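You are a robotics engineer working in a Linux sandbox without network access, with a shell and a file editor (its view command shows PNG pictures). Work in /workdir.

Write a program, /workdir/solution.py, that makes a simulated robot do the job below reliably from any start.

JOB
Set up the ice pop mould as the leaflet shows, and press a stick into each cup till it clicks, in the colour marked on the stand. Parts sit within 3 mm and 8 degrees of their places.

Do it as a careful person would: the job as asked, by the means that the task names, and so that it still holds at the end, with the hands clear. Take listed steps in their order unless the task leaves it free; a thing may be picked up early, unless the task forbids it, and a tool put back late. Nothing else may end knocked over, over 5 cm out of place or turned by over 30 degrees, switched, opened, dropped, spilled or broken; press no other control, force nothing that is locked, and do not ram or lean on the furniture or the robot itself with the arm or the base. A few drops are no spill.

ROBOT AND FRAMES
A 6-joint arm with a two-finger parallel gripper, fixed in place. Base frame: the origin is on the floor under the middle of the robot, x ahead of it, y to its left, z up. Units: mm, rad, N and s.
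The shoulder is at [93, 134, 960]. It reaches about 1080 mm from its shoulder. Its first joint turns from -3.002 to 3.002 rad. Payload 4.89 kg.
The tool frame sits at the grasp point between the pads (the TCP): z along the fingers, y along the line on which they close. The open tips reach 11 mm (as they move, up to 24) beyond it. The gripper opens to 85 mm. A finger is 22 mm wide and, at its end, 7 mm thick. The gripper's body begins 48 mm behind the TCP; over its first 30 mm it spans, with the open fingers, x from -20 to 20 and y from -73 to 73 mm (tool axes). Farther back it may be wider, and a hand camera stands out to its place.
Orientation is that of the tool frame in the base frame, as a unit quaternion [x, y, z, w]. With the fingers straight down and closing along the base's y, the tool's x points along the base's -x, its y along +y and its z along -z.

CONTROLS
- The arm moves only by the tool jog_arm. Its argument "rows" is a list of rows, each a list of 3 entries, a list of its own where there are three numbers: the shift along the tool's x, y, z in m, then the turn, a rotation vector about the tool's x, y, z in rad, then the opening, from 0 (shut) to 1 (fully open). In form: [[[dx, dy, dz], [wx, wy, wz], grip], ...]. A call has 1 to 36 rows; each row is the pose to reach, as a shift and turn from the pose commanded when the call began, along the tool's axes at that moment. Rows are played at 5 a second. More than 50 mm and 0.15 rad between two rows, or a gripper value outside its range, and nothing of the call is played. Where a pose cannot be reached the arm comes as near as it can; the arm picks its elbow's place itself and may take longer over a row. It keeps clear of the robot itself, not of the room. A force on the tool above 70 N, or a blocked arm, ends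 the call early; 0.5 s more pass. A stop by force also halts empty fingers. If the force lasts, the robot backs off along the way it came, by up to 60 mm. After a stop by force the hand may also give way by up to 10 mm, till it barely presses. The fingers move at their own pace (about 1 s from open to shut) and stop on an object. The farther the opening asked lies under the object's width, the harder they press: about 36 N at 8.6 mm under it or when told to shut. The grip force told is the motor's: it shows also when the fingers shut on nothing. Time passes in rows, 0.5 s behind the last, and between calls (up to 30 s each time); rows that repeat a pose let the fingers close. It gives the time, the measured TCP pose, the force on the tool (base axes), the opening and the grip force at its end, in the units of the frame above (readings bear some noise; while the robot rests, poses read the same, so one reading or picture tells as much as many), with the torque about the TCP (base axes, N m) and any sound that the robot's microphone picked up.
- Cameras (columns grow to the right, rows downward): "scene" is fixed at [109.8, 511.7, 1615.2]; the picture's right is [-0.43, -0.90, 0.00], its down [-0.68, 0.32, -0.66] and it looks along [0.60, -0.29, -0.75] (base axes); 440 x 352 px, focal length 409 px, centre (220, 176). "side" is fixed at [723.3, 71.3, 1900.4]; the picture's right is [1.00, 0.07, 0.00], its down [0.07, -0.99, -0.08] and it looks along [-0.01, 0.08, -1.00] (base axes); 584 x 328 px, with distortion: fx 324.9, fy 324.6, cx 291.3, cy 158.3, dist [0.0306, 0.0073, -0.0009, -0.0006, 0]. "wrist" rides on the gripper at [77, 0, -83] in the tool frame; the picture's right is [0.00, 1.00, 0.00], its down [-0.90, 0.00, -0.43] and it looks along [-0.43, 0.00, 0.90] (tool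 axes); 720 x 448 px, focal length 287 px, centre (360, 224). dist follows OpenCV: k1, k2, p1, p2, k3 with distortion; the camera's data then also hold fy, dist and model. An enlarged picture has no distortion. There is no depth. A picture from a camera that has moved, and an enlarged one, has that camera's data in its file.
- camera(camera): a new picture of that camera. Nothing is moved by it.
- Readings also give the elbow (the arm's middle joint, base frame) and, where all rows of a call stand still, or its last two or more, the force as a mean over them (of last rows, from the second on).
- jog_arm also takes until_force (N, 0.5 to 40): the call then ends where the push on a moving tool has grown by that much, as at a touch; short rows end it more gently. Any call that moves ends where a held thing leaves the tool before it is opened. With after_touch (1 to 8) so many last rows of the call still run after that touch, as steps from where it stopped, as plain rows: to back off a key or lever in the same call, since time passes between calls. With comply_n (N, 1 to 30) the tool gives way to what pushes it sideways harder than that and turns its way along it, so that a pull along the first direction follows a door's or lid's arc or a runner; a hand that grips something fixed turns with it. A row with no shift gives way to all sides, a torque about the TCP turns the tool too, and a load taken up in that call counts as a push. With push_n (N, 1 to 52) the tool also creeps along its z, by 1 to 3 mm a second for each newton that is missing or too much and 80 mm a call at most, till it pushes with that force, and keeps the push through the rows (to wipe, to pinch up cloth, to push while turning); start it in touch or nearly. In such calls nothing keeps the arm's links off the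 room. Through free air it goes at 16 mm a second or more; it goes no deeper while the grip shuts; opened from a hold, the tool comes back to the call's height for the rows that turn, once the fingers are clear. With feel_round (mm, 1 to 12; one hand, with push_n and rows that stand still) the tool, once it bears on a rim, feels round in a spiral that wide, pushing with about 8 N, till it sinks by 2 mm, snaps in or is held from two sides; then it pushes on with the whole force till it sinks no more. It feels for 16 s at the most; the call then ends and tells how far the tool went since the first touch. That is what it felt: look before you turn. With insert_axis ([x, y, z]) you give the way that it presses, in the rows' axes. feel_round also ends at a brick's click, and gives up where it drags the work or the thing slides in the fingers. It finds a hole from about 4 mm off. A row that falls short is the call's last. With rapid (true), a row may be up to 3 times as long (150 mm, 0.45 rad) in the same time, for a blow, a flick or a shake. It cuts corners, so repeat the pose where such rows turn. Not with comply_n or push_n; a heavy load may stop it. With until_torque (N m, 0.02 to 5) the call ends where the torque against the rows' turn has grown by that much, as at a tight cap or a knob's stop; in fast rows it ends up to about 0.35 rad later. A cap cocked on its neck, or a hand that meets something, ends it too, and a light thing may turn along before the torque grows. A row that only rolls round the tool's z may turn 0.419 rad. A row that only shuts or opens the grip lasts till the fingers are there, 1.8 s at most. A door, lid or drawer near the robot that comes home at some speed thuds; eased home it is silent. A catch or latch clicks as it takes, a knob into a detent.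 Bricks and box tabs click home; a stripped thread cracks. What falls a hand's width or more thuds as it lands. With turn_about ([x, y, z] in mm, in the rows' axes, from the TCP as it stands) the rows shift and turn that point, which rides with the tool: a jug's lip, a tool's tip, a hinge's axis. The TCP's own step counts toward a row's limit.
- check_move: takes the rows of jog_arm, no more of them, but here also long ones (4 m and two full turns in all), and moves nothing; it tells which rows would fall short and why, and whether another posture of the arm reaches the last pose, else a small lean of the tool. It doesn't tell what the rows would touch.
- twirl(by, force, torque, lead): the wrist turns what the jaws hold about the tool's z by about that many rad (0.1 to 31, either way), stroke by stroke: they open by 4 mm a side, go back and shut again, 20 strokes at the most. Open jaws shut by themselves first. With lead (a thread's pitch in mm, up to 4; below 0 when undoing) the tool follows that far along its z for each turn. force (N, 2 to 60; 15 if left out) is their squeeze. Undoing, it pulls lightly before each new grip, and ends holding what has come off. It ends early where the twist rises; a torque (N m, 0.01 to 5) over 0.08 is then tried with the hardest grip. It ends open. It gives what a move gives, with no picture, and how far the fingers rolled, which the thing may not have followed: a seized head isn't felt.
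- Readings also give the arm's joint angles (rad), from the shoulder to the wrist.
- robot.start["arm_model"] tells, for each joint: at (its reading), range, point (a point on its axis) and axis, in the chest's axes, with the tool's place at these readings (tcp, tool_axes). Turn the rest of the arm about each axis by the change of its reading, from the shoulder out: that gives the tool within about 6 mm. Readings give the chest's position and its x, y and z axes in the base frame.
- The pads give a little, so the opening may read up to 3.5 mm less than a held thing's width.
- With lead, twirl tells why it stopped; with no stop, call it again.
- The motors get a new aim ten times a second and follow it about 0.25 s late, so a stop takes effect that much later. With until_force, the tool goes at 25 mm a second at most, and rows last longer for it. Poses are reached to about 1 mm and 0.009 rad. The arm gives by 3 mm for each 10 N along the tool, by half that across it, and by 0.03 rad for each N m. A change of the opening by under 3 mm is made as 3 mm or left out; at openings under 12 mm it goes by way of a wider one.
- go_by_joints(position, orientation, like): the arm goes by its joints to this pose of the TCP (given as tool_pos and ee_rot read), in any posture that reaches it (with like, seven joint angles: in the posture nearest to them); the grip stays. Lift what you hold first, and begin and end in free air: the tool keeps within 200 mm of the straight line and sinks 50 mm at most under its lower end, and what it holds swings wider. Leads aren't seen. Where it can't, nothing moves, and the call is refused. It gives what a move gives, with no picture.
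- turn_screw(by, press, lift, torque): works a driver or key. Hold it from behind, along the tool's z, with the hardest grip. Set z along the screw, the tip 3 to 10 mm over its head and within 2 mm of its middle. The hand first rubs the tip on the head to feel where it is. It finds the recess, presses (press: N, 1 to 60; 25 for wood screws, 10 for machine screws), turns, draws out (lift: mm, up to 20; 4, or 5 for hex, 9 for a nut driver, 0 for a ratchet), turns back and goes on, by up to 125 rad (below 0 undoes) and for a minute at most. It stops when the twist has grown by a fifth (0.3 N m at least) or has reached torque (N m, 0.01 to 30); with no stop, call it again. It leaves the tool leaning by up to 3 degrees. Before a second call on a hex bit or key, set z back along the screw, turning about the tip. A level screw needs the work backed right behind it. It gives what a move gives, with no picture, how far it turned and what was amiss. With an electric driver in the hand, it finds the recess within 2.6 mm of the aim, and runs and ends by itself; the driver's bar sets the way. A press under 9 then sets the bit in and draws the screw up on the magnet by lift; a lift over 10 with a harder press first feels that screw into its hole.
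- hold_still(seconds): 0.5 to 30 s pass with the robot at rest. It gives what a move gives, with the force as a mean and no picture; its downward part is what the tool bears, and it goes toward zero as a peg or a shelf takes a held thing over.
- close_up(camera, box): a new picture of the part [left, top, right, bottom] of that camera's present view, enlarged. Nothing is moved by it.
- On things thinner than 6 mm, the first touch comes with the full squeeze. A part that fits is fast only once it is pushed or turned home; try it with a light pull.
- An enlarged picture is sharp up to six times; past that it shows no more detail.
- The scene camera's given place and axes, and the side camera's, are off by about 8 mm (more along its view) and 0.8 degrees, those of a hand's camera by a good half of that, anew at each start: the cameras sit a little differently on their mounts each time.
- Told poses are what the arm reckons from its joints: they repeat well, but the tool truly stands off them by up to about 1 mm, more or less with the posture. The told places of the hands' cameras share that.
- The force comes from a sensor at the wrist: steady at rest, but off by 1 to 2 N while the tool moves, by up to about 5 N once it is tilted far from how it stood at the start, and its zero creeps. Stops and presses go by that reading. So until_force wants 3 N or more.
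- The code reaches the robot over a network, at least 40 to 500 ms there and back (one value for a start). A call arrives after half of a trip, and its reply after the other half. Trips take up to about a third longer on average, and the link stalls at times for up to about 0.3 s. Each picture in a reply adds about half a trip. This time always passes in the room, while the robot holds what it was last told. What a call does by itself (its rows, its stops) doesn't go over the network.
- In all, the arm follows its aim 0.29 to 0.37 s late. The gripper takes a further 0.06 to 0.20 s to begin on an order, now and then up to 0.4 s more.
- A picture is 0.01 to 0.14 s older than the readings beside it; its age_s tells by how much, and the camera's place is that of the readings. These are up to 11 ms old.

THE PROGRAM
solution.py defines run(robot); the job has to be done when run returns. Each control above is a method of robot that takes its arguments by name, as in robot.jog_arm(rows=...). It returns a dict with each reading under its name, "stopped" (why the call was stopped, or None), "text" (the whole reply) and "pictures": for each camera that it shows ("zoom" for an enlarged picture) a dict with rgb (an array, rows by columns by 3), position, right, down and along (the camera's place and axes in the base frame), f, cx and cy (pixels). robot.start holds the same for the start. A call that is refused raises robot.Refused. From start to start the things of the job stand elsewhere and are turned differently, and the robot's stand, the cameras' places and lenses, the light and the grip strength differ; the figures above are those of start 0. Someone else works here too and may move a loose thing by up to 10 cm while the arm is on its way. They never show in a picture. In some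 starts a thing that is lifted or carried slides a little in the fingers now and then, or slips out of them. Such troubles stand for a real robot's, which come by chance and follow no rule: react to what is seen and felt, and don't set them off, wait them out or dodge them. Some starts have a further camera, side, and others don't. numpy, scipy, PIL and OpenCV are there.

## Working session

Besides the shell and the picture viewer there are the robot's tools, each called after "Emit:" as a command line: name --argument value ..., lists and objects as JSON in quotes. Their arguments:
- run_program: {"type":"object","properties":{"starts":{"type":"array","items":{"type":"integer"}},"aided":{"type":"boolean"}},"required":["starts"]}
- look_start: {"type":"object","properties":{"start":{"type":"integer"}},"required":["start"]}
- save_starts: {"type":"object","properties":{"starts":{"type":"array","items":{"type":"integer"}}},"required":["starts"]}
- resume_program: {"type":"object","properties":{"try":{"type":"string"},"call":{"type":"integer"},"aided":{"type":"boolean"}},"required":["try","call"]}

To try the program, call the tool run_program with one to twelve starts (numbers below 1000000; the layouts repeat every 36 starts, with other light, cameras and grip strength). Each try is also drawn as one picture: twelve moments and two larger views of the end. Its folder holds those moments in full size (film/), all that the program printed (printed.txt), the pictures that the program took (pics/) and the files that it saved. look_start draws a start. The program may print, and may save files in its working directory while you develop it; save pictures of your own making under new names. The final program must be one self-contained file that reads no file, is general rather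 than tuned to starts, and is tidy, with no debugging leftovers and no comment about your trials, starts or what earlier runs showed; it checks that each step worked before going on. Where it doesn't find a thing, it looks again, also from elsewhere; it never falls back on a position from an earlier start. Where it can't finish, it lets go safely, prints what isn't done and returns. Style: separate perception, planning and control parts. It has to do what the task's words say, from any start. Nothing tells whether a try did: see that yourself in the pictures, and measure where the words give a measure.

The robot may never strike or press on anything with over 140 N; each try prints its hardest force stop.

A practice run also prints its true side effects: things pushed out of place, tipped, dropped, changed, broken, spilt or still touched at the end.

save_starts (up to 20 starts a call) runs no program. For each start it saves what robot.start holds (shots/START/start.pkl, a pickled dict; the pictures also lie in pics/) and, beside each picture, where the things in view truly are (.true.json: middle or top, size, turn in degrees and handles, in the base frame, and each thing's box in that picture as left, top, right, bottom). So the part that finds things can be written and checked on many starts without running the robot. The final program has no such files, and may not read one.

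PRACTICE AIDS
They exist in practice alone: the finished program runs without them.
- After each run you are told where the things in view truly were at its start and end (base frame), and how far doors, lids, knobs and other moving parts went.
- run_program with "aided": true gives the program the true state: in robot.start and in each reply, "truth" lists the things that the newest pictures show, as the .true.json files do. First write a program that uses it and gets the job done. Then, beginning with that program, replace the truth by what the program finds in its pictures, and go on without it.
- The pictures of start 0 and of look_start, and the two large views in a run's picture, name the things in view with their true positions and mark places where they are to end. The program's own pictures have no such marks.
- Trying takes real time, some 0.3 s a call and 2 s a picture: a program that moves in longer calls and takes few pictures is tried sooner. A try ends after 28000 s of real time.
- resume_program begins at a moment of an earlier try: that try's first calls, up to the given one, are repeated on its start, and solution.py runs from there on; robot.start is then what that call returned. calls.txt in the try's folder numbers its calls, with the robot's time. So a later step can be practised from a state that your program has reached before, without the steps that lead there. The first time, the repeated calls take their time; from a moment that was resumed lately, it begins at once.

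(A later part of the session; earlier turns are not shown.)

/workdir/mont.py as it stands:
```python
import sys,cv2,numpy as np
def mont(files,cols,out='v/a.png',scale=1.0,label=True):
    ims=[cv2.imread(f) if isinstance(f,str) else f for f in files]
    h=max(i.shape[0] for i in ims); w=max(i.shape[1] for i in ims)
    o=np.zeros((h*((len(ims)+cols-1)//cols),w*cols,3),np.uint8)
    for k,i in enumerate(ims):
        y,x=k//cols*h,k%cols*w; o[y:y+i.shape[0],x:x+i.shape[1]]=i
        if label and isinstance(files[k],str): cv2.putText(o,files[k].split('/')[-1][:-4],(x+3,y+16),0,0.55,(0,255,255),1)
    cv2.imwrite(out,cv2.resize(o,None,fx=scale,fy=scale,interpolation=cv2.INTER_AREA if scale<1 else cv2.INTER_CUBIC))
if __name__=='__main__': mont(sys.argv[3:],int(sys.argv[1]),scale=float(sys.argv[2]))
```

```bash
cd /workdir && cat src/h_arm.py src/i_survey.py src/j_hand.py src/k_job.py
```

```text
# ======================================================================================
# Control: the arm
# ======================================================================================

class Setback(Exception):
    """A step did not work out; the job looks again and plans anew."""


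class SecondThought(Setback):
    """A close look has shown a part otherwise than was planned for; a new plan is enough."""


MAX_ROWS = 36


def paced(tools, step, angle=0.13):
    """Poses along a path, one for each row, starting and ending softly."""
    steps = np.array([step_between(a, b) for a, b in zip(tools, tools[1:])])
    effort = np.maximum(np.linalg.norm(steps[:, :3], axis=1) / step, np.linalg.norm(steps[:, 3:], axis=1) / angle)
    progress = np.r_[0, np.cumsum(effort + 1e-9)]
    count = int(np.ceil(progress[-1]))
    speeds = np.r_[1 / 3, 2 / 3, np.ones(count - 2), 2 / 3, 1 / 3] if count > 2 else np.ones(count)
    places = np.interp(np.cumsum(speeds) / speeds.sum() * progress[-1], progress, np.arange(len(tools)))
    index = np.minimum(places.astype(int), len(steps) - 1)
    return [tools[i] @ nudge(steps[i] * (place - i)) for i, place in zip(index, places)]


class Arm:
    """Moves the arm, works the gripper and takes pictures. Poses are in the board's frame."""

    def __init__(self, robot, space):
        self.robot, self.space, self.lens = robot, space, Lens()
        self.reply = robot.start
        self.asked_opening = FULL_OPENING
        self.aim = self._reading()      # the commanded pose, in the base frame
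        self.error = np.eye(4)          # how the tool stood off its aim at the latest picture
        self.latched = False            # whether a push fit was last heard going home, or coming out

    def _listen(self, reply):
        for sound in str(reply.get("heard")).lower().split(","):
            self.latched = "click" in sound or "snap" in sound or (self.latched and "pop" not in sound)
        return reply

    def _reading(self):
        return pose(self.reply["tool_pos"], Rotation.from_quat(self.reply["ee_rot"]).as_matrix())

    @property
    def pose(self):
        """Where the tool is meant to be."""
        return invert(self.space.frame) @ self.aim @ self.error

    @property
    def opening(self):
        return self.reply["opening"]

    @property
    def holding(self):
        return self.opening > self.asked_opening + 1.2

    @property
    def push(self):
        """How hard the tool presses down."""
        return self.reply["ft_force"][2]

    def play(self, tools, rest=0, **options):
        """Sends one row for each pose, then rests; tells whether all rows were played."""
        aims = [self.space.frame @ tool @ invert(self.error) for tool in list(tools) + [tools[-1]] * rest]
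        grip = float(np.clip(self.asked_opening / FULL_OPENING, 0, 1))
        for first in range(0, len(aims), MAX_ROWS):
            batch = aims[first:first + MAX_ROWS]
            steps = [step_between(self.aim, aim) for aim in batch]
            rows = [[(step[:3] / 1000).tolist(), step[3:].tolist(), grip] for step in steps]
            self.reply = self._listen(self.robot.jog_arm(rows=rows, **options))
            if self.reply["stopped"] and "until_force" in options:
                way, gone = step_between(self.aim, batch[-1]), step_between(self.aim, self._reading())
                self.aim = self.aim @ nudge(way * (gone[:3] @ way[:3]) / max(way[:3] @ way[:3], 1.0))
                return False
            if self.reply["stopped"] or distance(self._reading(), batch[-1]) > 15:
                self.aim, self.error = self._reading(), np.eye(4)
                return False
            self.aim = batch[-1]
        return True

    def follow(self, path, step=40.0):
        self.error = np.eye(4)
        return self.play(paced([self.pose] + list(path[1:]), step), rest=2)

    def move(self, tool, step=15.0, rest=0, **options):
        """A straight move."""
        return self.play(paced([self.pose, tool], step), rest, **options)

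    def ease(self):
        """Stops pressing down, without leaving the place."""
        held_back = self._reading()[2, 3] - self.aim[2, 3]
        if held_back > 1:
            self.move(shift(z=held_back) @ self.pose, rest=1)

    def set_opening(self, opening):
        self.asked_opening = opening
        self.play([self.pose], rest=2)

    def look(self):
        picture = self._listen(self.robot.camera(camera="wrist"))["pictures"]["wrist"]
        view = View(picture, self.space.frame, self.lens, self.opening)
        self.error = invert(self.aim) @ self.space.frame @ view.tool
        return view
# ======================================================================================
# Control: looking round
# ======================================================================================

# Each overview: where the camera stands, what it looks at, and which way is up in the picture.
OVERVIEWS = [((-330, -140, 400), (-300, 20, 0), 90), ((0, -250, 330), (0, 0, 30), 90),
             ((290, -160, 400), (280, 10, 0), 90), ((250, 60, 400), (300, 40, 0), 0),
             ((60, 190, 400), (140, 50, 0), -40), ((-250, 170, 400), (-230, 30, 0), 200),
             ((-40, 0, 420), (-40, 40, 0), 140)]
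FIRST_LOOKS = [((-40, -120, 540), (0, 30, 0), 90), ((-200, -160, 560), (-60, 30, 0), 90)]
# Until the table has been seen, the arm keeps out of these boxes: the work, and all behind it.
UNSEEN = [Body("unseen", Shape(plain=[box((-500, 500), (-180, 300), (0, 150)),
                                      box((-500, 500), (300, 700), (0, 330))]), np.eye(4))]


class Surveyor:
    """Finds the board, sets the frame on it, and takes overviews of the table."""

    def __init__(self, arm):
        self.arm, self.space = arm, arm.space
        self.rounds = 0

    def _views_from(self, viewpoints, obstacles, offset=(0, 0, 0)):
        views = []
        for eye, target, roll in viewpoints:
            tool = overview_pose(self.space, np.add(eye, offset), target, rad(roll))
            path = None if tool is None else self.space.route(self.arm.pose, tool, self.arm.opening, obstacles)
            if path is not None and self.arm.follow(path):
                views.append(self.arm.look())
        return views

    def _reframe(self, board_pose, views, bodies=()):
        self.space.frame = self.space.frame @ board_pose
        for view in views:
            view.told = invert(board_pose) @ view.told
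        for body in bodies:
            body.pose = invert(board_pose) @ body.pose

    def _glances(self):
        """The pictures given at the start; then new ones, with the hand raised and swung to both sides."""
        yield [View(picture, np.eye(4), Lens()) for picture in self.arm.robot.start["pictures"].values()]
        raised = self.space.joints(shift(z=150) @ self.arm.pose)[0]
        for swing in (0.0, 0.5, -0.5, 1.0, -1.0):
            path = self.space.route(self.arm.pose, self.space.tools(raised + swing * np.eye(6)[0])[0], FULL_OPENING, [])
            if path is not None and self.arm.follow(path):
                yield [self.arm.look()]

    def _find_board(self):
        """Sets the frame roughly on the board."""
        for views in self._glances():
            found = [board for board in map(locate_board, views) if board is not None]
            if found:
                break
        else:
            raise Setback("the board is not to be seen")
        self._reframe(found[np.argmax(board_scorer(views)(np.array(found)))], views)
        higher = max(self.arm.pose[2, 3] + 130 - FIRST_LOOKS[0][0][2], 0)
        looks = self._views_from(FIRST_LOOKS, [], (0, 0, higher))
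        seeds = [shift(*place) for place in grid((-150, 151), (-150, 151), (-120, 151), step=20.0).reshape(-1, 3)]
        board = search(board_scorer(looks), np.array(seeds), (12, 12, 12, 0, 0, 0.05))
        self._reframe(board, [])

    def first_survey(self, seats):
        self._find_board()
        views = self._views_from(OVERVIEWS, UNSEEN)
        if len(views) < 3:
            raise Setback("the table cannot be looked over")
        self.arm.lens.gain = TABLE_COLOUR / table_colour(views)
        bodies = calibrate(views)
        if not bodies or bodies[0].kind != "board":
            raise Setback("the board does not look as it should")
        self._reframe(levelled(bodies[0].pose, bodies[0].pose[2, 3]), views, bodies)
        stands = [body for body in bodies if body.kind == "stand"] + [Body("stand", STAND, STAND_START, "white")]
        scene = Scene(seats, bodies[0], stands[0], [body for body in bodies if body.kind == "rail"], table_front(views))
        scene.update(views)
        return scene

    def survey(self, scene):
        """Looks the table over anew, from slightly other places each time."""
        self.rounds += 1
        scene.update(self._views_from(OVERVIEWS, scene.obstacles() + UNSEEN, 35 * heading(2.4 * self.rounds)))


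# ======================================================================================
# Control: taking and placing
# ======================================================================================

CLEAR_HEIGHT = 190.0
TOUCH = 5.0                                         # N; the push that counts as a touch
STEM_DRAG = 18.0                                    # N; more than the drag of a stem going into its cup
PRESS_FORCES = (14.0, 24.0, 34.0, 42.0)             # N
SQUEEZE = dict(rail=7.0, cup=4.0, stick=30.0)       # the opening asked lies this far under the width
PLAY = dict(rail=3.0, cup=4.0, stick=46.0)          # first touched lower than this, a part has found its place
RETRY_OFFSETS = np.vstack([(0, 0, 0), circle(1.7, count=6)[[0, 3, 1, 4, 2, 5]], circle(3.2, count=7)])
NEAR = np.array([2.5, 2.5, 2.5, 0.06, 0.06, 0.15])


class Hand:
    """Picks parts up and puts them down, checking each step by sight and touch."""

    def __init__(self, arm, scene):
        self.arm, self.space, self.scene = arm, arm.space, scene
        self.held = self.grip = None    # the part in the fingers, and its pose in the tool frame
        self.grip_doubt = FREE
        self.lifted_from = None         # the tool's pose before the lift, while the part hangs free

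    def make(self, move, wary):
        """Carries a move out. If wary, it first makes sure of the things round the part, too."""
        self._take(move.part, move.grasp, wary)
        if not move.goal.in_place:
            self._lift()
            self._measure_grip(self.arm.look())
        self._put(move.goal)

    def put_away(self):
        """Lets go of whatever is still held, on free ground or where it came from, and rises."""
        if self.lifted_from is not None and self.arm.holding:
            with contextlib.suppress(Setback):
                self._put(ToParking(self.scene, self.space.shoulder))
        if self.lifted_from is not None and self.arm.holding:
            with contextlib.suppress(Setback):
                self._go(shift(z=lift_for(self.held) + 10) @ self.lifted_from)
            self.arm.move(shift(z=self.lifted_from[2, 3] - self.arm.pose[2, 3]) @ self.arm.pose, until_force=TOUCH)
        if self.held and self.arm.holding:
            self._let_go()
        self.held = self.lifted_from = None
        self._rise()

    def _go(self, tool):
        """Travels to a pose by a clear way."""
        path = self._route(tool)
        if path is None:
            raise Setback("there is no clear way")
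        if not self.arm.follow(path):
            raise Setback("the move was cut short")

    def _route(self, tool):
        load = load_of(self.held, self.grip) if self.held else None
        return self.space.route(self.arm.pose, tool, self.arm.opening, self.scene.obstacles(self.held), load)

    def _rise(self):
        """Brings the empty hand up, clear of all the work."""
        joints = self.space.raised(self.arm.pose, CLEAR_HEIGHT)
        if joints is not None and self.arm.pose[2, 3] < CLEAR_HEIGHT - 5:
            tool = self.space.tools(joints)[0]
            try:
                self._go(tool)
            except Setback:
                self.arm.move(tool, until_force=2 * TOUCH)

    def _take(self, part, grasp, wary):
        """Shuts the fingers on a part."""
        self.arm.set_opening(grasp.opening)
        self._go(grasp.tool @ shift(z=-BACK_OFF))
        tool = self._aim_at(part, grasp, wary)
        self.arm.move(tool @ shift(z=-BACK_OFF + 5))
        if not self.arm.move(tool, until_force=TOUCH):
            if distance(self.arm.pose, tool) > min(4, grasp.hold.depth - 2):
                self.arm.move(tool @ shift(z=-BACK_OFF))
                raise Setback(f"the fingers met something on the way to a {part.kind}")
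            self.arm.move(shift(z=0.8) @ self.arm.pose)
        self.arm.latched = False
        self.arm.set_opening(max(grasp.hold.width - SQUEEZE[part.kind], 0))
        self.held, self.grip = part, invert(self.arm.pose) @ part.pose
        if not self.arm.holding:
            self._let_go(grasp.opening)
            raise Setback(f"the fingers shut beside a {part.kind}")
        self.grip, self.grip_doubt = grasp.hold.settled(self.grip, self.arm.opening)

    def _aim_at(self, part, grasp, wary):
        """Looks at the part from close by, and lets the planned grasp follow it."""
        scene, before, views = self.scene, part.pose, [self.arm.look()]
        if not confirm(views, part, scene.things(part), NEAR):
            raise Setback(f"a {part.kind} is not where it was seen")
        if wary and any(is_missing(views, other, scene.things(other)) for other in scene.loose
                        if other is not part and distance(other.pose, grasp.tool) < 250):
            raise Setback("something near has been moved")
        if part.kind == "stick" and abs(before[:3, 0] @ part.pose[:3, 0]) < np.cos(rad(18)):
            raise SecondThought("the stick is turned another way")
        return followed(grasp, part, before)

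    def _lift(self):
        start = self.arm.pose
        if not self.arm.move(shift(z=lift_for(self.held)) @ start, rest=2, until_force=2 * TOUCH):
            if self.arm.holding:
                self.arm.move(start, until_force=TOUCH)
            raise Setback(f"a {self.held.kind} did not come up")
        self.lifted_from = start

    def _measure_grip(self, view):
        """Finds how the part sits in the fingers, also after it has slid."""
        part, others = self.held, self.scene.things(self.held)
        part.pose = view.tool @ self.grip
        if not confirm([view], part, others, self.grip_doubt):
            slides = scatter(np.tile(np.eye(4), (600, 1, 1)), (6, 1, 6, 0.03, 0.3, 0.03), np.random.default_rng(0))
            found = best_pose(Evidence([view], part.tint, others), part.kind, view.tool @ slides @ self.grip)
            part.pose = pose(found[:3, 3], axes_from(found[:3, 2], part.pose[:3, 0]))
            if not confirm([view], part, others, self.grip_doubt):
                raise Setback(f"the {part.kind} is not seen in the fingers")
        self.grip = invert(view.tool) @ part.pose

    def _placings(self, goal):
        return placings(self.space, self.held, self.grip, self.arm.opening, goal,
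                        self.scene.obstacles(self.held), self.arm.pose)

    def _hover(self, goal):
        """Brings the held part over its goal, and corrects by sight till it hangs right."""
        for attempt in range(5):
            placing = next((placing for placing in self._placings(goal)[:8]
                            if self._route(shift(z=goal.lift) @ placing.tool) is not None), None)
            if placing is None:
                raise Setback(f"the {self.held.kind} cannot be put down as it is held")
            above = shift(z=goal.lift) @ placing.tool
            off = np.abs(step_between(self.arm.pose, above))
            if attempt and off[:3].max() < 4 and off[3:].max() < 0.05:
                return placing
            self._go(above)
            view = self.arm.look()
            self._measure_grip(view)
            if isinstance(goal, ToSeat) and not self.scene.follow_mould(view):
                raise Setback("the stand is not where it was seen")
        raise Setback(f"the {self.held.kind} keeps shifting in the fingers")

    def _lower(self, goal):
        """Lowers the held part till it has found its place; after a miss it looks and tries again."""
        for offset in RETRY_OFFSETS:
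            placing = self._hover(goal)
            tool = shift(*offset) @ placing.tool
            above = shift(z=goal.lift) @ tool
            self.arm.move(above, rest=1)
            self.arm.move(shift(z=-1.5) @ tool, step=5.0, until_force=TOUCH)
            if not self.arm.holding:
                raise Setback(f"the {self.held.kind} slipped out")
            play = 20.0
            if isinstance(goal, ToSeat):
                play = PLAY[self.held.kind] - goal.loosely * (placing.part[2, 3] - goal.place[2, 3])
            if self.arm.pose[2, 3] - tool[2, 3] < play:
                self.lifted_from = None
                return tool
            self.arm.move(above, rest=2)
        raise Setback(f"the {self.held.kind} does not go into its place")

    def _set_straight(self, goal):
        """Turns a stick that stands in its cup upright and the right way round, at its present height."""
        found = self._placings(goal)
        if not found:
            raise Setback("the stick cannot be turned as it is held")
        now = self.arm.pose @ self.grip
        way = step_between(now, shift(z=max(now[2, 3] - found[0].part[2, 3], 0)) @ found[0].part)
        path = [now @ nudge(share * way) @ invert(self.grip) for share in np.linspace(0, 1, 20)]
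        if not self.arm.play(paced(path, 3.0), rest=1):
            raise Setback("the stick does not turn")
        return found[0].tool

    def _push_in(self, goal, tool):
        """Pushes a stick into its cup and then, unless it is to stay loose, harder and harder till it clicks.
        The hardest pushes are kept for a grip from above; from the side, the stick would pivot in the fingers."""
        arm, seat = self.arm, goal.seat
        clicked_before = seat.clicked and goal.in_place
        if arm.pose[2, 3] > tool[2, 3] + 4:
            arm.move(tool, step=5.0, until_force=STEM_DRAG)
        presses = 0 if goal.loosely else 1 if clicked_before else 2 if slant_of(self.grip) > rad(35) else None
        for force in PRESS_FORCES[:presses]:
            if not arm.latched:
                arm.move(shift(z=-0.5 * force) @ tool, step=2.0, until_force=float(np.clip(force - arm.push, 3, 40)))
        arm.ease()
        seat.clicked = clicked_before

    def _let_go(self, opening=None):
        self.held.pose = self.arm.pose @ self.grip
        self.held = self.lifted_from = None
        self.arm.set_opening(opening or self.arm.opening + RELEASE_PLAY)
        self.arm.move(self.arm.pose @ shift(z=-BACK_OFF), rest=2, until_force=2 * TOUCH)

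    def _put(self, goal):
        """Puts the held part down at its goal, and makes sure that it is there."""
        part, scene, seating = self.held, self.scene, isinstance(goal, ToSeat)
        tool = self._set_straight(goal) if goal.in_place else self._lower(goal)
        if seating and part.kind == "stick":
            self._push_in(goal, tool)
        self._let_go()
        views, guesses = [self.arm.look()], []
        if seating:
            goal.seat.clicked |= self.arm.latched
            guesses = [pose(goal.place[:3, 3], axes_from(Z, part.pose[:3, 0]))]
        if not confirm(views, part, scene.things(part), NEAR if seating else FREE, guesses):
            raise Setback(f"the {part.kind} is not seen where it was put")
        if seating and goal.seat.fits(part, scene.stand) and (part.kind != "stick" or goal.seat.clicked):
            scene.put_in(part, goal.seat)
        self._rise()
# ======================================================================================
# Control: the job
# ======================================================================================

MOST_SURVEYS = 3        # in a row, for a part that is not found or cannot be reached


class Job:
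    """Works through the leaflet's steps. After any setback it looks again and plans anew."""

    def __init__(self, robot):
        self.robot, self.space = robot, Space(robot.start)
        self.arm = Arm(robot, self.space)
        self.surveyor = Surveyor(self.arm)
        self.steps = leaflet_steps()
        self.seats = [seat for step in self.steps for seat in step]
        self.scene = self.hand = self.planner = None
        self.surveys = 0                # since the latest move

    def begin(self):
        self.scene = self.surveyor.first_survey(self.seats)
        self.hand = Hand(self.arm, self.scene)
        self.planner = Planner(self.space, self.scene, self.steps)
        self.surveys = 1

    def survey(self):
        self.surveyor.survey(self.scene)
        self.surveys += 1

    def advance(self, seat, move):
        """Makes one move toward filling the seat."""
        seat.attempts += 1
        move.part.tries += 1
        self.surveys = 0
        try:
            self.hand.make(move, wary=seat.setbacks < 2)
        except SecondThought:
            pass
        except (Setback, self.robot.Refused) as setback:
            print(f"{seat.name}: {setback}")
            seat.setbacks += 1
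            self.hand.put_away()
            self.survey()

    def work(self):
        """Fills the seats. The work is looked over before the first stick goes in, and at the end."""
        sticks_begun = False
        while (seats := self.planner.open_seats()) or not self.surveys:
            if not self.surveys and (not seats or seats[0].kind == "stick" and not sticks_begun):
                self.survey()
                continue
            sticks_begun |= seats[0].kind == "stick"
            choice = self.planner.next_move(self.arm.pose)
            if choice:
                self.advance(*choice)
            elif self.surveys < MOST_SURVEYS:
                self.survey()
            else:
                for seat in seats:
                    print(f"{seat.name}: no way is found to bring a part there")
                    seat.attempts = MOST_ATTEMPTS

    def run(self):
        try:
            if not self.scene:
                self.begin()
            self.work()
        except (Setback, self.robot.Refused) as setback:
            print(f"The job is given up: {setback}")
        left = [seat.name for seat in self.seats if not seat.part]
        print(f"Not done: {', '.join(left)}." if left else "The mould is set up.")


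def run(robot):
    Job(robot).run()
```

```bash
cd /workdir && cat src/c_fit.py
```

```text
# ======================================================================================
# Perception: pictures, and the fitting of shapes to them
# ======================================================================================

TABLE_COLOUR = np.array([125.0, 112.0, 88.0])   # colours are scaled so that the table reads this
STICK_TINTS = ("red", "yellow", "green")
CELL = 3                                        # pixels to one cell of a depth picture
PALM_SLOPE = 0.69                               # the hand camera's rays below this meet the palm


def ramp(value, low, high):
    return np.clip((value - low) / (high - low), 0, 1)


def tint_maps(rgb):
    """For each colour of the job, how well each pixel agrees with it, from 0 to 1."""
    r, g, b = np.moveaxis(cv2.GaussianBlur(rgb, (0, 0), 0.6), -1, 0)
    total = r + g + b + 1
    u, v = (r - g) / total, (b - (r + g) / 2) / total
    lit = ramp(total, 35, 60)
    red = ramp(u + 1.1 * v, -0.02, 0.04) * ramp(u, 0.08, 0.13) * ramp(-v - 0.3 * u, 0, 0.03)
    brown = ramp(-v - 0.9 * u, -0.02, 0.01) * ramp(-v - 1.8 * u, 0.09, 0.06)
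    maps = dict(
        red=red,
        yellow=ramp(-v - 1.8 * u, 0.055, 0.11) * ramp(u, 0, 0.04),
        green=ramp(-u, 0.02, 0.07) * ramp(-v, 0.02, 0.05),
        blue=ramp(v, 0.03, 0.1) * ramp(-u, 0.015, 0.05),
        white=ramp(v, -0.078, -0.058) * ramp(v, 0.07, 0.04) * ramp(abs(u), 0.05, 0.035) * ramp(total, 110, 170),
        wood=brown * ramp(u, 0.08, 0.11),
        table=brown * ramp(u, 0.12, 0.1) * ramp(u, 0.005, 0.02) * ramp(-v, 0.055, 0.07))
    return {name: (lit * value).astype(np.float32) for name, value in maps.items()}


def sample(image, pixels):
    """Bilinear look-up of an array of pixel positions."""
    flat = np.reshape(pixels, (-1, 2)).astype(np.float32) - 0.5
    padded = np.resize(flat, (len(flat) // 1024 + 1, 1024, 2))
    values = cv2.remap(image, padded, None, cv2.INTER_LINEAR, borderMode=cv2.BORDER_REPLICATE)
    return values.reshape((-1,) + image.shape[2:])[:len(flat)].reshape(pixels.shape[:-1] + image.shape[2:])


def told_camera(picture):
    axes = np.column_stack([picture["right"], picture["down"], picture["along"]])
    return pose(picture["position"], Rotation.from_matrix(axes).as_matrix())


class Lens:
    """What the pictures of one camera share: how it sits off its told place, and its colour cast."""

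    def __init__(self):
        self.mount = np.eye(4)
        self.gain = np.ones(3)


class View:
    """One picture. The gripper's opening is given for pictures that show the hand."""

    def __init__(self, picture, frame, lens, opening=None):
        self.rgb, self.lens, self.opening = picture["rgb"], lens, opening
        self.focal, self.centre = picture["f"], np.array([picture["cx"], picture["cy"]], float)
        self.size = np.array(self.rgb.shape[1::-1])
        self.told = invert(frame) @ told_camera(picture)
        self.slack = np.eye(4)
        self._tints = (None, None)

    @property
    def camera(self):
        return self.told @ self.lens.mount @ self.slack

    @property
    def tool(self):
        return self.told @ invert(CAMERA_IN_TOOL)

    def soft(self):
        return cv2.GaussianBlur(np.sqrt(self.rgb.astype(np.float32) + 8), (0, 0), 0.8)

    @property
    def tints(self):
        if self._tints[0] is not self.lens.gain:
            self._tints = self.lens.gain, tint_maps((self.rgb * self.lens.gain).astype(np.float32))
        return self._tints[1]

    def project(self, points):
        local = apply(invert(self.camera), points)
        depth = local[..., 2]
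        return local[..., :2] * (self.focal / np.maximum(depth, 1))[..., None] + self.centre, depth

    def rays(self, pixels):
        """Directions in the camera's axes, scaled to a depth of one."""
        return np.concatenate([(pixels - self.centre) / self.focal, np.ones(pixels.shape[:-1] + (1,))], -1)

    def depths(self, bodies, blank=()):
        """A coarse depth picture of the hand and the bodies. Blank bodies hide all on their rays."""
        columns, rows = self.size // CELL + 1
        result = np.full((rows, columns), 1e4, np.float32)
        rays = self.rays((np.moveaxis(np.mgrid[:rows, :columns][::-1], 0, -1) + 0.5) * CELL)
        for body in list(bodies) + list(blank):
            camera = invert(body.pose) @ self.camera
            for solid in body.shape.solids:
                cells = self.project(apply(body.pose, solid.points))[0] / CELL
                left, top = np.clip(cells.min(0), 0, (columns, rows)).astype(int)
                right, bottom = np.clip(cells.max(0) + 1, 0, (columns, rows)).astype(int)
                part = result[top:bottom, left:right]
                if part.size:
                    points = apply(camera, rays[top:bottom, left:right].reshape(-1, 3))
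                    depth = solid.entry(camera[:3, 3], points).reshape(part.shape)
                    np.minimum(part, np.where(np.isfinite(depth) & (body in blank), 0, depth), out=part)
        if self.opening is not None:
            hand = np.full_like(result, 1e4)
            balls = np.vstack(hand_balls(float(round(self.opening))))
            pixels, depth = self.project(apply(self.tool, balls[:, :3]))
            hand[rays[..., 1] > PALM_SLOPE] = 0
            for i in np.argsort(-depth):
                if depth[i] > 2 * balls[i, 3]:
                    size = 1.15 * balls[i, 3] * self.focal / depth[i] / CELL + 0.5
                    cv2.circle(hand, (pixels[i] / CELL).astype(int), int(size), float(depth[i] - balls[i, 3]), -1)
            result = np.minimum(result, hand)
        return cv2.erode(result, np.ones((3, 3), np.uint8))

    def sight(self, points, depths, border=0):
        """The pixels of points, and whether each is in plain view."""
        pixels, depth = self.project(points)
        inside = np.clip(pixels, border, self.size - 1 - border)
        cells = (inside / CELL).astype(int)
        seen = (inside == pixels).all(-1) & (depth > 20) & (depth < depths[cells[..., 1], cells[..., 0]] + 4)
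        return inside, seen


class Evidence:
    """What several views say about where a colour is. Bodies hide what lies behind them; blank
    ones, which account for the colour where they are seen, also what lies before them."""

    def __init__(self, views, tint, bodies=(), blank=()):
        others = [body for body in bodies if body not in blank]
        self.tint = tint
        self.views = [(view, view.depths(others, blank)) for view in views]

    def at(self, points):
        """For each point, the sum of the agreement and the number of views that see it."""
        agreement, count = np.zeros((2,) + points.shape[:-1], np.float32)
        for view, depths in self.views:
            pixels, seen = view.sight(points, depths)
            pixels = pixels.astype(int)
            agreement += seen * view.tints[self.tint][pixels[..., 1], pixels[..., 0]]
            count += seen
        return agreement, count

    def score(self, poses, probes):
        agreement, count = self.at(apply(poses, probes))
        return (agreement - 0.55 * count).mean(1)


def scatter(poses, spread, random):
    """The poses, each shifted and turned at random in its own axes."""
    steps = random.normal(size=(len(poses), 6)) * spread
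    moves = np.tile(np.eye(4), (len(poses), 1, 1))
    moves[:, :3, :3], moves[:, :3, 3] = Rotation.from_rotvec(steps[:, 3:]).as_matrix(), steps[:, :3]
    return poses @ moves


def search(score, poses, spread, rounds=12, kept=24, tried=400):
    """The best-scoring pose, found by breeding from the best of the given ones."""
    random = np.random.default_rng(0)
    for scale in np.geomspace(1, 0.1, rounds):
        best = poses[np.argsort(-score(poses))[:kept]]
        poses = np.concatenate([best, scatter(best[np.arange(tried) % len(best)], scale * np.array(spread), random)])
    return poses[np.argmax(score(poses))]


@dataclass
class EdgeMatch:
    """Edge points of a body (in its frame and in the camera's) and the picture's edges beside them."""
    points: np.ndarray
    in_camera: np.ndarray
    slopes: np.ndarray      # how the offset in pixels changes as the point moves, in the camera's axes
    offsets: np.ndarray     # pixels from the point to the picture's edge
    weights: np.ndarray
    found: np.ndarray       # whether a fitting edge lies right at the point


def match_edges(view, body, depths, reach):
    """Looks across each visible edge of the body, as far as reach, for an edge in the picture."""
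    to_camera = invert(view.camera) @ body.pose
    eye, edges = invert(to_camera)[:3, 3], body.shape.edges
    facing = np.einsum("ij,ikj->ik", eye - edges[:, 0], edges[:, 2:]) > 0
    outline = facing[:, 0] != facing[:, 1]
    crease = facing.all(1) & (np.sum(edges[:, 2] * edges[:, 3], 1) < 0.5)
    keep = np.flatnonzero(np.where(body.shape.is_mouth, facing[:, 0], outline | crease))
    keep = keep[view.sight(apply(body.pose, edges[keep, 0]), depths, border=6)[1]]
    keep = keep[body.at(np.eye(4)).entry(eye, edges[keep, 0], grow=-0.3) > 0.995]
    if not len(keep):
        return None
    edges, outline = edges[keep], outline[keep]
    points = apply(to_camera, edges[:, 0])
    pixels, scale = view.project(apply(body.pose, edges[:, 0]))[0], view.focal / points[:, 2]
    outward = np.cross(edges[:, 1], edges[:, 0] - eye)
    outward *= np.sign(np.sum(outward * (edges[:, 2] + edges[:, 3]), 1))[:, None]
    normals = unit((outward @ to_camera[:3, :3].T)[:, :2])

    span = int(max(2, reach * np.median(scale)))
    steps = np.arange(-span - 3, span + 4.0)
    across = pixels[:, None] + steps[:, None] * normals[:, None]
    tangents = (normals[:, ::-1] * (1, -1))[:, None]
    profile = sum(sample(view.soft, across + along * tangents) for along in (-1.5, 0, 1.5)) / 3
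    strength = np.linalg.norm(profile[:, 2:] - profile[:, :-2], axis=2)
    before, middle, after = strength[:, 1:-3], strength[:, 2:-2], strength[:, 3:-1]
    tint = sample(view.tints[body.tint], across)
    inner = np.maximum(tint[:, :-6], tint[:, 1:-5])
    outer = np.minimum(tint[:, 5:-1], tint[:, 6:])
    fitting = np.where(outline[:, None], 0.2 + 0.4 * inner + 0.6 * np.maximum(inner - outer, 0),
                       0.3 + 0.5 * np.maximum(inner, outer))
    steps = steps[3:-3]
    merit = ((middle >= before) & (middle >= after) & (middle > 0.3)) * np.sqrt(middle) * fitting
    best = np.arange(len(keep)), np.argmax(merit * np.exp(-0.5 * (steps / (0.8 * span)) ** 2), 1)
    bend = np.minimum(before[best] - 2 * middle[best] + after[best], -1e-6)
    offsets = steps[best[1]] + np.clip(0.5 * (before[best] - after[best]) / bend, -0.5, 0.5)
    weights = np.minimum(merit[best], 1) / (1 + (offsets / (0.3 * span)) ** 2) / (1 + (0.15 * scale) ** 2)
    slopes = np.column_stack([normals, -np.sum(normals * points[:, :2], 1) / points[:, 2]]) * scale[:, None]
    found = (merit[best] > 0.35) * np.exp(-0.5 * (offsets / (0.7 + 0.4 * scale)) ** 2)
    return EdgeMatch(edges[:, 0], points, slopes, offsets, weights, found)


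MOUNT_DOUBT = np.array([5, 5, 6, 0.008, 0.008, 0.008])
VIEW_DOUBT = np.array([1, 1, 1, 0.003, 0.003, 0.003])
FREE = np.array([8, 8, 8, 0.3, 0.3, 0.3])
FLAT = np.array([8, 8, 0.1, 0.0005, 0.0005, 0.1])
EDGE_NOISE = 1.5


def fit(views, doubts, others=(), reaches=(4, 3, 2, 1.5, 1, 1), slack=0, riders=()):
    """Moves bodies till their edges lie on those in the views.

    doubts maps each body to how far it may be off its present pose (shift and turn, own axes).
    Riders move as one with the first of these bodies. With slack, the camera's mount is found
    as well, and each view may be off by about that much.
    Returns, for each body, the share of its visible edge points that lie on an edge, and their number.
    """
    leaders = list(doubts)
    members = {body: (index, np.eye(4)) for index, body in enumerate(leaders)}
    members.update({rider: (0, invert(leaders[0].pose) @ rider.pose) for rider in riders})
    unknowns = [(body, "pose", body.pose.copy(), doubts[body]) for body in leaders]
    if slack:
        unknowns += [(views[0].lens, "mount", np.eye(4), MOUNT_DOUBT)]
        unknowns += [(view, "slack", np.eye(4), slack * VIEW_DOUBT) for view in views]
    slots = np.arange(6 * len(unknowns)).reshape(-1, 6)
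    depths = {}
    for view in views:
        layers = {None: view.depths(others), **{body: view.depths([body]) for body in members if len(members) > 1}}
        for body in members:
            depths[view, body] = np.min([layer for other, layer in layers.items() if other is not body], axis=0)
    for reach in reaches:
        stiffness = np.concatenate([np.asarray(doubt, float) ** -2 for *_, doubt in unknowns])
        normal = np.diag(stiffness)
        pull = -stiffness * np.concatenate([step_between(prior, getattr(owner, name))
                                            for owner, name, prior, _ in unknowns])
        found = {body: [] for body in members}
        for (v, view), (body, (index, offset)) in itertools.product(enumerate(views), members.items()):
            match = match_edges(view, body, depths[view, body], reach)
            if match is None:
                continue
            slopes = match.slopes @ view.camera[:3, :3].T @ leaders[index].pose[:3, :3]
            jacobian, used = np.hstack([slopes, np.cross(apply(offset, match.points), slopes)]), slots[index]
            if slack:
                of_camera = -np.hstack([match.slopes, np.cross(match.in_camera, match.slopes)])
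                jacobian = np.hstack([jacobian, of_camera, of_camera])
                used = slots[[index, len(leaders), len(leaders) + 1 + v]].ravel()
            weighted = jacobian.T * match.weights / EDGE_NOISE ** 2
            normal[np.ix_(used, used)] += weighted @ jacobian
            pull[used] += weighted @ match.offsets
            found[body].extend(match.found)
        for (owner, name, *_), step in zip(unknowns, np.linalg.solve(normal, pull).reshape(-1, 6)):
            setattr(owner, name, getattr(owner, name) @ nudge(step))
        for rider in riders:
            rider.pose = leaders[0].pose @ members[rider][1]
    return {body: (float(np.mean(values)) if values else 0.0, len(values)) for body, values in found.items()}
```

```bash
cd /workdir && cat src/d_find.py; cat t_plan.py x_rail.py tl.py
```

```text
# ======================================================================================
# Perception: finding the things
# ======================================================================================

SHAPES = dict(stand=STAND, rail=RAIL, cup=CUP, stick=STICK)
RAIL_STARTS = [shift(x, y, REST_TOP + RAIL_HALF[2]) for x, y in RAIL_RESTS]
STAND_START = shift(z=BOARD_TOP)
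LEAST_EDGES = dict(stand=0.45, rail=0.5, cup=0.55, stick=0.45)    # share of an outline that has to be seen
VOXEL = 6.0
AREA = (-640, 640), (-230, 560)     # the part of the table that is searched, in x and y


def grid(*ranges, step):
    return np.stack(np.meshgrid(*[np.arange(low, high, step) for low, high in ranges], indexing="ij"), -1)


def board_scorer(views):
    """Scores poses of the board by its rack, and by the rails and the stand on it."""
    blue, wood, white = (Evidence(views, tint) for tint in ("blue", "wood", "white"))
    rails = np.vstack([apply(start, RAIL.probes) for start in RAIL_STARTS])
    beside = np.vstack([apply(start, RAIL.probes[:18:2] * (1.15, 1.7, 1)) for start in RAIL_STARTS])
    stand = apply(STAND_START, STAND.probes[::2])
    return lambda poses: (blue.score(poses, rails) - 0.5 * blue.score(poses, beside)
                          + 0.5 * wood.score(poses, BOARD.probes) + 0.2 * white.score(poses, stand))


def locate_board(view):
    """The board's rough pose from one wide picture, or None. Each blue patch is tried as a rail."""
    _, _, sizes, centres = cv2.connectedComponentsWithStats((view.tints["blue"] > 0.5).astype(np.uint8))
    patches = [i for i in 1 + np.argsort(-sizes[1:, cv2.CC_STAT_AREA])[:10] if sizes[i, cv2.CC_STAT_AREA] > 25]
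    turns = np.array([turn(yaw * Z) for yaw in rad(np.arange(0, 360, 5))])
    turns = np.concatenate([turns @ invert(start) @ shift(x) for start in RAIL_STARTS for x in (-50, 0, 50)])
    eye, rays = view.camera[:3, 3], view.rays(centres[patches]) @ view.camera[:3, :3].T
    seeds = [pose(eye + ray * (height - eye[2]) / ray[2]) @ turns
             for ray in rays[rays[:, 2] < -0.2] for height in np.arange(550, min(1000, eye[2] - 150), 30)]
    if not seeds:
        return None
    score = board_scorer([view])
    best = search(score, np.concatenate(seeds), (20, 20, 25, 0, 0, 0.06), rounds=8, kept=60, tried=900)
    seeds = [pose(share * (eye - best[:3, 3]) + x * best[:3, 0]) @ best
             for share in np.linspace(-0.1, 0.2, 31) for x in range(-60, 61, 15)]
    best = search(score, np.array(seeds), (10, 10, 10, 0, 0, 0.03))
    return best if score(best[None])[0] > 0.4 else None


def table_colour(views):
    """The colour of the bare table round the board."""
    places = grid((-400, 400), (-150, 250), (0, 1), step=12.0).reshape(-1, 3)
    places = places[(places[:, 1] < BOARD_Y[0] - 25) | (places[:, 1] > BOARD_Y[1] + 35)]
    sights = [(view, *view.sight(places, view.depths(()))) for view in views]
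    return np.median(np.vstack([sample(view.rgb, pixels[seen]) for view, pixels, seen in sights]), axis=0)


def calibrate(views):
    """Fits the board, the stand, the rails and the camera's mount. Returns the bodies that fit."""
    board_pose = search(board_scorer(views), np.eye(4)[None], (15, 15, 10, 0, 0, 0.04))
    board = Body("board", BOARD, board_pose, "wood")
    bodies = [board, Body("stand", STAND, board_pose @ STAND_START, "white")]
    bodies += [Body("rail", RAIL, board_pose @ start, "blue") for start in RAIL_STARTS]
    for view in views:
        seen_at = search(board_scorer([view]), board_pose[None], (6, 6, 0, 0, 0, 0), rounds=5, tried=150)
        view.slack = invert(view.told) @ board_pose @ invert(seen_at) @ view.told
    for slack, reaches in ((8, (10, 9, 7, 5, 4, 3)), (1, (8, 6, 4, 3)), (0.3, (4, 4, 3, 3)), (0.3, (3, 2, 2, 1.5))):
        doubt = (0.05, 0.05, 0.05, 1e-4, 1e-4, 1e-4) if slack > 1 else (8, 8, 8, 1e-4, 1e-4, 0.05)
        quality = fit(views, dict.fromkeys(bodies, doubt), reaches=reaches, slack=slack)
    return [body for body in bodies if quality[body][0] > 0.4]


def label_of(stand):
    return Body("label", LABEL, stand.pose)


def read_label(views, stand, bodies):
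    """The colour marked on the stand for each column of cups, or None where the bodies hide it."""
    patch = grid((-15, 16), (-64, -63), (LABEL_HEIGHT - 3, LABEL_HEIGHT + 4), step=3.0).reshape(-1, 3)
    places = apply(stand.pose, patch + np.outer(CUP_XS, X)[:, None])
    facing = [view for view in views if unit(apply(invert(stand.pose), view.camera[:3, 3]) + 64 * Y)[1] < -0.3]
    shares = []
    for tint in STICK_TINTS:
        agreement, count = Evidence(facing, tint, bodies).at(places)
        shares.append(agreement.sum(1) / np.maximum(count.sum(1), 8))
    return [STICK_TINTS[np.argmax(column)] if column.max() > 0.5 else None for column in np.array(shares).T]


def table_front(views):
    """The line of the table's front edge, from where the table's colour is seen."""
    places = grid(*AREA, (0, 1), step=10.0)[:, :, 0]
    agreement, count = Evidence(views, "table").at(places)
    bare = ndimage.binary_opening((agreement > 1.5) & (agreement > 0.9 * count), np.ones((2, 2)))
    sides = ConvexHull(cv2.boxPoints(cv2.minAreaRect(places[bare, :2].astype(np.float32)))).equations
    return sides[np.argmin(sides[:, 1])]


def over_table(points, front):
    return points[..., :2] @ front[:2] + front[2] < -8


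def seed_poses(kind, place, random, count=1500):
    """Poses in which a thing of this kind might have the given place near its middle."""
    turns = Rotation.random(count, random_state=random).as_matrix()
    level = np.arange(count) < (count if kind in ("rail", "stand") else count // 5)
    turns[level] = Rotation.from_rotvec(np.outer(random.uniform(0, 2 * np.pi, level.sum()), Z)).as_matrix()
    centre, spread = dict(stand=((0, 0, 20), (40, 30, 5)), rail=((0, 0, 0), (50, 8, 3)),
                          cup=((0, 0, 50), (4, 4, 16)), stick=((0, 0, 10), (3, 3, 9)))[kind]
    poses = np.tile(np.eye(4), (count, 1, 1))
    poses[:, :3, :3] = turns
    poses[:, :3, 3] = place - np.einsum("nij,nj->ni", turns, random.normal(centre, spread, (count, 3)))
    return poses


def best_pose(evidence, kind, seeds):
    """The pose, near the seeds, at which the views best show the thing; it may not cut the table."""
    probes = SHAPES[kind].probes
    tilt = 0 if kind in ("rail", "stand") else 0.2

    def score(poses):
        sunk = np.maximum(-apply(poses, probes)[..., 2].min(1), 0)
        return evidence.score(poses, probes) - 0.03 * sunk

    return search(score, seeds, (4, 4, 5, tilt, tilt, 0.4 if kind == "stick" else 0.1))


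def refine(views, body, others, doubt=FREE, reaches=(4, 3, 2, 1.5, 1, 1)):
    """Fits one body's edges, a stick from several turns about its axis. Returns the fit's quality."""
    rolls = rad([0, 45, 90, 135]) if body.kind == "stick" and doubt[5] > 0.1 else [0]
    starts = [body.pose]
    if body.kind == "cup":
        doubt = (*doubt[:5], 1e-4)
    if len(rolls) > 1 and rad(6) < tilt_of(body.pose) < rad(45):
        starts.append(pose(apply(body.pose, 15 * Z) - 15 * Z, axes_from(Z, body.pose[:3, 0])))
    trials = [body.at(start @ turn(roll * Z)) for start in starts for roll in rolls]
    results = [fit(views, {trial: doubt}, others, reaches)[trial] for trial in trials]
    best = max(range(len(trials)), key=lambda i: results[i][0])
    body.pose = trials[best].pose
    return results[best]


def shown_share(evidence, body):
    """How much of what can be seen of the body has its colour, and how much can be seen."""
    agreement, count = evidence.at(apply(body.pose, body.shape.probes))
    return (agreement.sum() + 0.6) / (count.sum() + 1), count.mean()


def confirm(views, body, others, doubt=FREE, or_at=()):
    """Fits a body to the views, where it is thought to be or at other likely poses.
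    Tells whether they show it there. If not, it stays as it was."""
    trials = [body.at(guess) for guess in (body.pose, *or_at)]
    (edges, count), trial = max(((refine(views, trial, others, doubt), trial) for trial in trials),
                                key=lambda result: result[0][0])
    share, _ = shown_share(Evidence(views, body.tint, others), trial)
    if edges > LEAST_EDGES[body.kind] and count >= 12 and share > 1.1 - edges:
        body.pose = trial.pose
        return True
    return False


def is_missing(views, body, others):
    """Whether the views look well at the body's place and do not show its colour there."""
    share, sightings = shown_share(Evidence(views, body.tint, others), body)
    return sightings > 0.5 and share < 0.35


def find_parts(views, kind, tint, wanted, known, front):
    """Finds up to so many further things of one kind and colour, the plainest first."""
    places = grid(AREA[0], (AREA[1][0], 380), (2, 150), step=VOXEL)
    open_places = over_table(places, front)
    random, found = np.random.default_rng(1), []
    for _ in range(wanted + 8):
        if len(found) >= wanted:
            break
        alike = [body for body in known + found if body.tint == tint or body.kind == "label" and kind == "stick"]
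        evidence = Evidence(views, tint, known + found, alike)
        agreement, count = evidence.at(places[open_places])
        filled = np.zeros(open_places.shape, np.float32)
        filled[open_places] = ramp(agreement / np.maximum(count, 2), 0.55, 0.95) * ramp(count, -1, 4)
        open_places &= filled > 0
        blobs = ndimage.gaussian_filter(filled, 1.0)
        if kind == "cup":
            blobs = ndimage.gaussian_filter(filled, 1.5) - 1.3 * ndimage.gaussian_filter(filled, 5.0)
        if blobs.max() < 0.15:
            break
        peak = places[np.unravel_index(np.argmax(blobs), blobs.shape)]
        body = Body(kind, SHAPES[kind], best_pose(evidence, kind, seed_poses(kind, peak, random)), tint)
        edges, _ = refine(views, body, known + found)
        share, sightings = shown_share(evidence, body)
        if edges > LEAST_EDGES[kind] and share > 0.75 and sightings > 0.7:
            found.append(body)
        else:
            open_places &= np.linalg.norm(places - peak, axis=-1) > 35
    return found


class Heap:
    """Things of unknown shape, kept as the distance to them from each point of a grid."""
    STEP = 10.0

    def __init__(self, places, filled):
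        self.origin, self.points = places[0, 0, 0], places[filled]
        self.distances = ndimage.distance_transform_edt(~filled) * self.STEP - self.STEP / 2
        self.low, self.high = self.points.min(0) - self.STEP / 2, self.points.max(0) + self.STEP / 2
        self.points = np.array([self.low, self.high])

    def gap(self, points):
        cells = ((points - self.origin) / self.STEP).T
        return ndimage.map_coordinates(self.distances, cells, order=1, mode="nearest")


def find_clutter(views, known, front):
    """Whatever else stands on the table, up to the height at which some view sees past it."""
    places = grid(*AREA, (5, 340), step=Heap.STEP)
    evidence = Evidence(views, "table", known, blank=known)
    agreement, count = evidence.at(places)
    covered = over_table(places[:, :, 0], front) & (count[:, :, 0] > 0) & (agreement[:, :, 0] < 0.3)
    patches, count = ndimage.label(ndimage.binary_opening(covered, np.ones((3, 3))))
    levels = places.shape[2]
    heights = np.logical_and.accumulate(agreement < 0.5, axis=2).sum(2) * (patches > 0)
    for patch in (patches == number + 1 for number in range(count)):
        measured = heights[patch][heights[patch] < levels]
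        low = len(measured) > 0.6 * patch.sum()
        heights[patch] = np.minimum(heights[patch], np.percentile(measured, 80)) if low else levels
    filled = np.arange(levels) < heights[..., None]
    return [Body("clutter", Shape(plain=[Heap(places, filled)]), np.eye(4))] if filled.any() else []


exec(open('/workdir/tl.py').read())
def load(s,seed=0):
    S=pickle.load(open(f'shots/{s}/start.pkl','rb')); sp=Space(S); rnd=np.random.default_rng(s+100*seed); clutter=[]
    if os.path.exists(f'v/found{s}.pkl') and not seed:
        B,filled,bs=pickle.load(open(f'v/found{s}.pkl','rb')); sp.frame=B
        parts=[Body(k,SHAPES[k],P,t) for k,t,P in bs if k in('cup','stick','rail')]
        clutter=[Body('clutter',Shape(plain=[Heap(grid(*AREA,(5,340),step=10.),filled)]),np.eye(4))]
    else:
        T=lay.things(s); o,R,z,L,r=lay.frame(T); yaw=np.arctan2(R[0,1],R[0,0]); sp.frame=shift(*o,z)@turn(yaw*Z); F=invert(sp.frame)
        parts=[Body('rail',RAIL,P,'blue') for P in RAIL_STARTS]
        for t in T:
            k='cup' if 'cup' in t['name'] else 'stick' if 'stick' in t['name'] else None
            if not k: continue
            y=rad(t['yaw'])-yaw; tl=rad(t['tilt']); roll=0
            if k=='stick' and t['tilt']>45:
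                roll=rnd.choice([-1,1])*rad(90 if 109<t['tilt']<114 else 38 if 102<t['tilt']<106 else 0)
                Rm=turn((y+roll)*Z)@turn(tl*Y)@turn(roll*Z)
            else: Rm=turn(y*Z)@turn(tl*Y)
            P=pose(apply(F,t['centre']))@Rm@shift(z=-41 if k=='cup' else 11.5)
            parts.append(Body(k,SHAPES[k],P,'white' if k=='cup' else t['name'].split()[0]))
        cups=[p for p in parts if p.kind=='cup']
        clutter=[Body('clutter',Shape(plain=[box((-500,500),(310,500),(0,300))]),np.eye(4))]
    steps=leaflet_steps(); sc=Scene([x for st in steps for x in st],Body('board',BOARD,np.eye(4),'wood'),Body('stand',STAND,STAND_START,'white'),parts,np.array([0,-1,-180.]))
    sc.clutter=clutter; sc.marks=list(STICK_TINTS)
    return sp,sc,Planner(sp,sc,steps)
lean=lambda T:np.degrees(np.arccos(np.clip(-T[2,2],-1,1)))
def kind_of(g): return '' if g.hold.flats is HANDLE_FLATS else ' stem' if g.hold.flats is STEM_FLATS else ' disc' if g.hold.width<5 else ''
def sim(s,seed=0):
    sp,sc,pl=load(s,seed); t0=time.process_time(); out=[]; tool=pose((0,0,320),np.diag([-1,1,-1.]))@turn(rad(45)*Z); worst=0
    ncup=sum(p.kind=='cup' for p in sc.loose)
    while pl.open_seats():
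        r=pl.next_move(tool)
        if r is None: out.append('FAIL %s %s'%([x.name for x in pl.open_seats()],[show(b) for b in sc.loose if b.kind==pl.open_seats()[0].kind])); break
        seat,m=r; seat.attempts+=1; m.part.tries+=1; grip=invert(m.grasp.tool)@m.part.pose
        g='P' if isinstance(m.goal,ToParking) else 'L' if m.goal.loosely else 'F' if m.goal.in_place else 'S'
        if g=='P' and m.part.kind!=seat.kind: g='Pearly'
        out.append('%s%s>%s %.1f+%.1f s%.0f l%.0f/%.0f%s%s'%(m.part.kind[0],m.part.tint[0],g,m.grasp.cost,m.placing.cost,np.degrees(slant_of(grip)),lean(m.grasp.tool),lean(m.placing.tool),kind_of(m.grasp),
            ' %s->%s'%(m.part.pose[:2,3].round().astype(int),m.placing.part[:2,3].round().astype(int)) if g[0]=='P' else ''))
        tool=m.placing.tool@shift(z=-BACK_OFF); j=sp.raised(tool,190)
        if j is not None: tool=sp.tools(j)[0]
        m.part.pose=m.placing.part
        if g in 'SF': sc.put_in(m.part,seat)
    print('==',s,len(out),'%.0fs'%(time.process_time()-t0),'cups',ncup,' | '.join(o for o in out if '-a' in sys.argv or 'FAIL' in o or '>P' in o or ('-b' in sys.argv and ' s0 ' not in o)),flush=True)
if __name__=='__main__':
  for a in [a for a in sys.argv[1:] if a[0]!='-'] or map(str,range(36)): sim(*map(int,a.split(':')))
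def experiment(job, robot):
    hand, arm = job.hand, job.arm
    seat, move = job.planner.next_move(arm.pose)
    hand._take(move.part, move.grasp, False); hand._lift(); hand._measure_grip(arm.look())
    tool = hand._hover(move.goal).tool
    up = shift(z=21) @ tool; down = shift(z=9) @ tool
    def stand(): 
        t = [t for t in robot.camera(camera='wrist')['truth'] if 'stand' in t['name']]
        return t and t[0]['centre']
    for force in (5.0, 15.0):
        for y in (-1.6, -0.8, 0, 0.8, 1.6):
            out = []
            for x in (-2.4, -1.6, -0.8, 0, 0.8, 1.6):
                arm.move(shift(x, y) @ up, rest=2); p = apply(invert(job.space.frame), arm.reply['tool_pos'])
                ok = arm.move(shift(x, y) @ down, step=4.0, until_force=force)
                out.append('%s(%.1f,%.1f)' % ('IN ' if ok else '-- ', *(p - tool[:3, 3])[:2]))
                arm.move(shift(x, y) @ up)
            LOG('MAP', force, ' '.join(out))
        LOG('MAP stand', stand())
    for x, y in ((2.5, 0), (0, 2.5), (-2.5, -2.5)):
        arm.move(shift(x, y) @ up, rest=2); arm.move(shift(x, y) @ down, step=4.0, until_force=4.0)
        r = robot.jog_arm(rows=[[[0, 0, 0], [0, 0, 0], arm.asked_opening / 85]] * 5, push_n=8, feel_round=5)
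        LOG('MAP feel', x, y, apply(invert(job.space.frame), r['tool_pos']) - tool[:3, 3], r['text'][-600:].replace('\n', ' / '))
        arm.reply = r; arm.aim, arm.error = arm._reading(), np.eye(4)
        arm.move(shift(z=up[2, 3] - arm.pose[2, 3]) @ arm.pose); LOG('MAP stand', stand())
# offline test helpers
import pickle,glob,sys,time,os
for _f in sorted(glob.glob('/workdir/src/*.py')): exec(compile(open(_f).read(),_f,'exec'))
np.set_printoptions(precision=2,suppress=True,linewidth=200)
from mont import mont
import lay
DEG=np.array([1,1,1,57.3,57.3,57.3])
def draw(view,bodies,scale=2,crop=None,others=()):
    im=cv2.resize(view.rgb[...,::-1],None,fx=scale,fy=scale,interpolation=cv2.INTER_CUBIC)
    for b in bodies:
        if not len(b.shape.edges) or b.tint is None: continue
        m=match_edges(view,b,view.depths([o for o in list(bodies)+list(others) if o is not b]),1)
        if m is None: continue
        for a,f in zip(view.project(apply(b.pose,m.points))[0],m.found):
            cv2.circle(im,tuple(((a*scale-0.5)*8).astype(int)),8,(255,255,0) if f>0.5 else (255,0,255),-1,cv2.LINE_AA,3)
    if crop is not None:
        c=(view.project(crop[0])[0]*scale).astype(int); h=int(crop[1]*scale)
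        im=cv2.copyMakeBorder(im,h,h,h,h,cv2.BORDER_CONSTANT); c=np.clip(c,0,view.size*scale); im=im[c[1]:c[1]+2*h,c[0]:c[0]+2*h]
    return im
def show(b): return '%s %s %s yaw %.0f tilt %.1f head %.0f'%(b.kind,b.tint,b.pose[:3,3].round(1),np.degrees(yaw_of(b.pose)),np.degrees(tilt_of(b.pose)),np.degrees(np.arctan2(b.pose[1,2],b.pose[0,2])))
SURVEYS={int(r.split('start')[1]):r for r in sorted(glob.glob('/workdir/runs/00[89]_*'))}
VERB=False
def DEBUG(*a):
    if VERB: print('   ',*[round(float(x),2) if isinstance(x,(float,np.floating)) else x for x in a])
EXTRA=0
```

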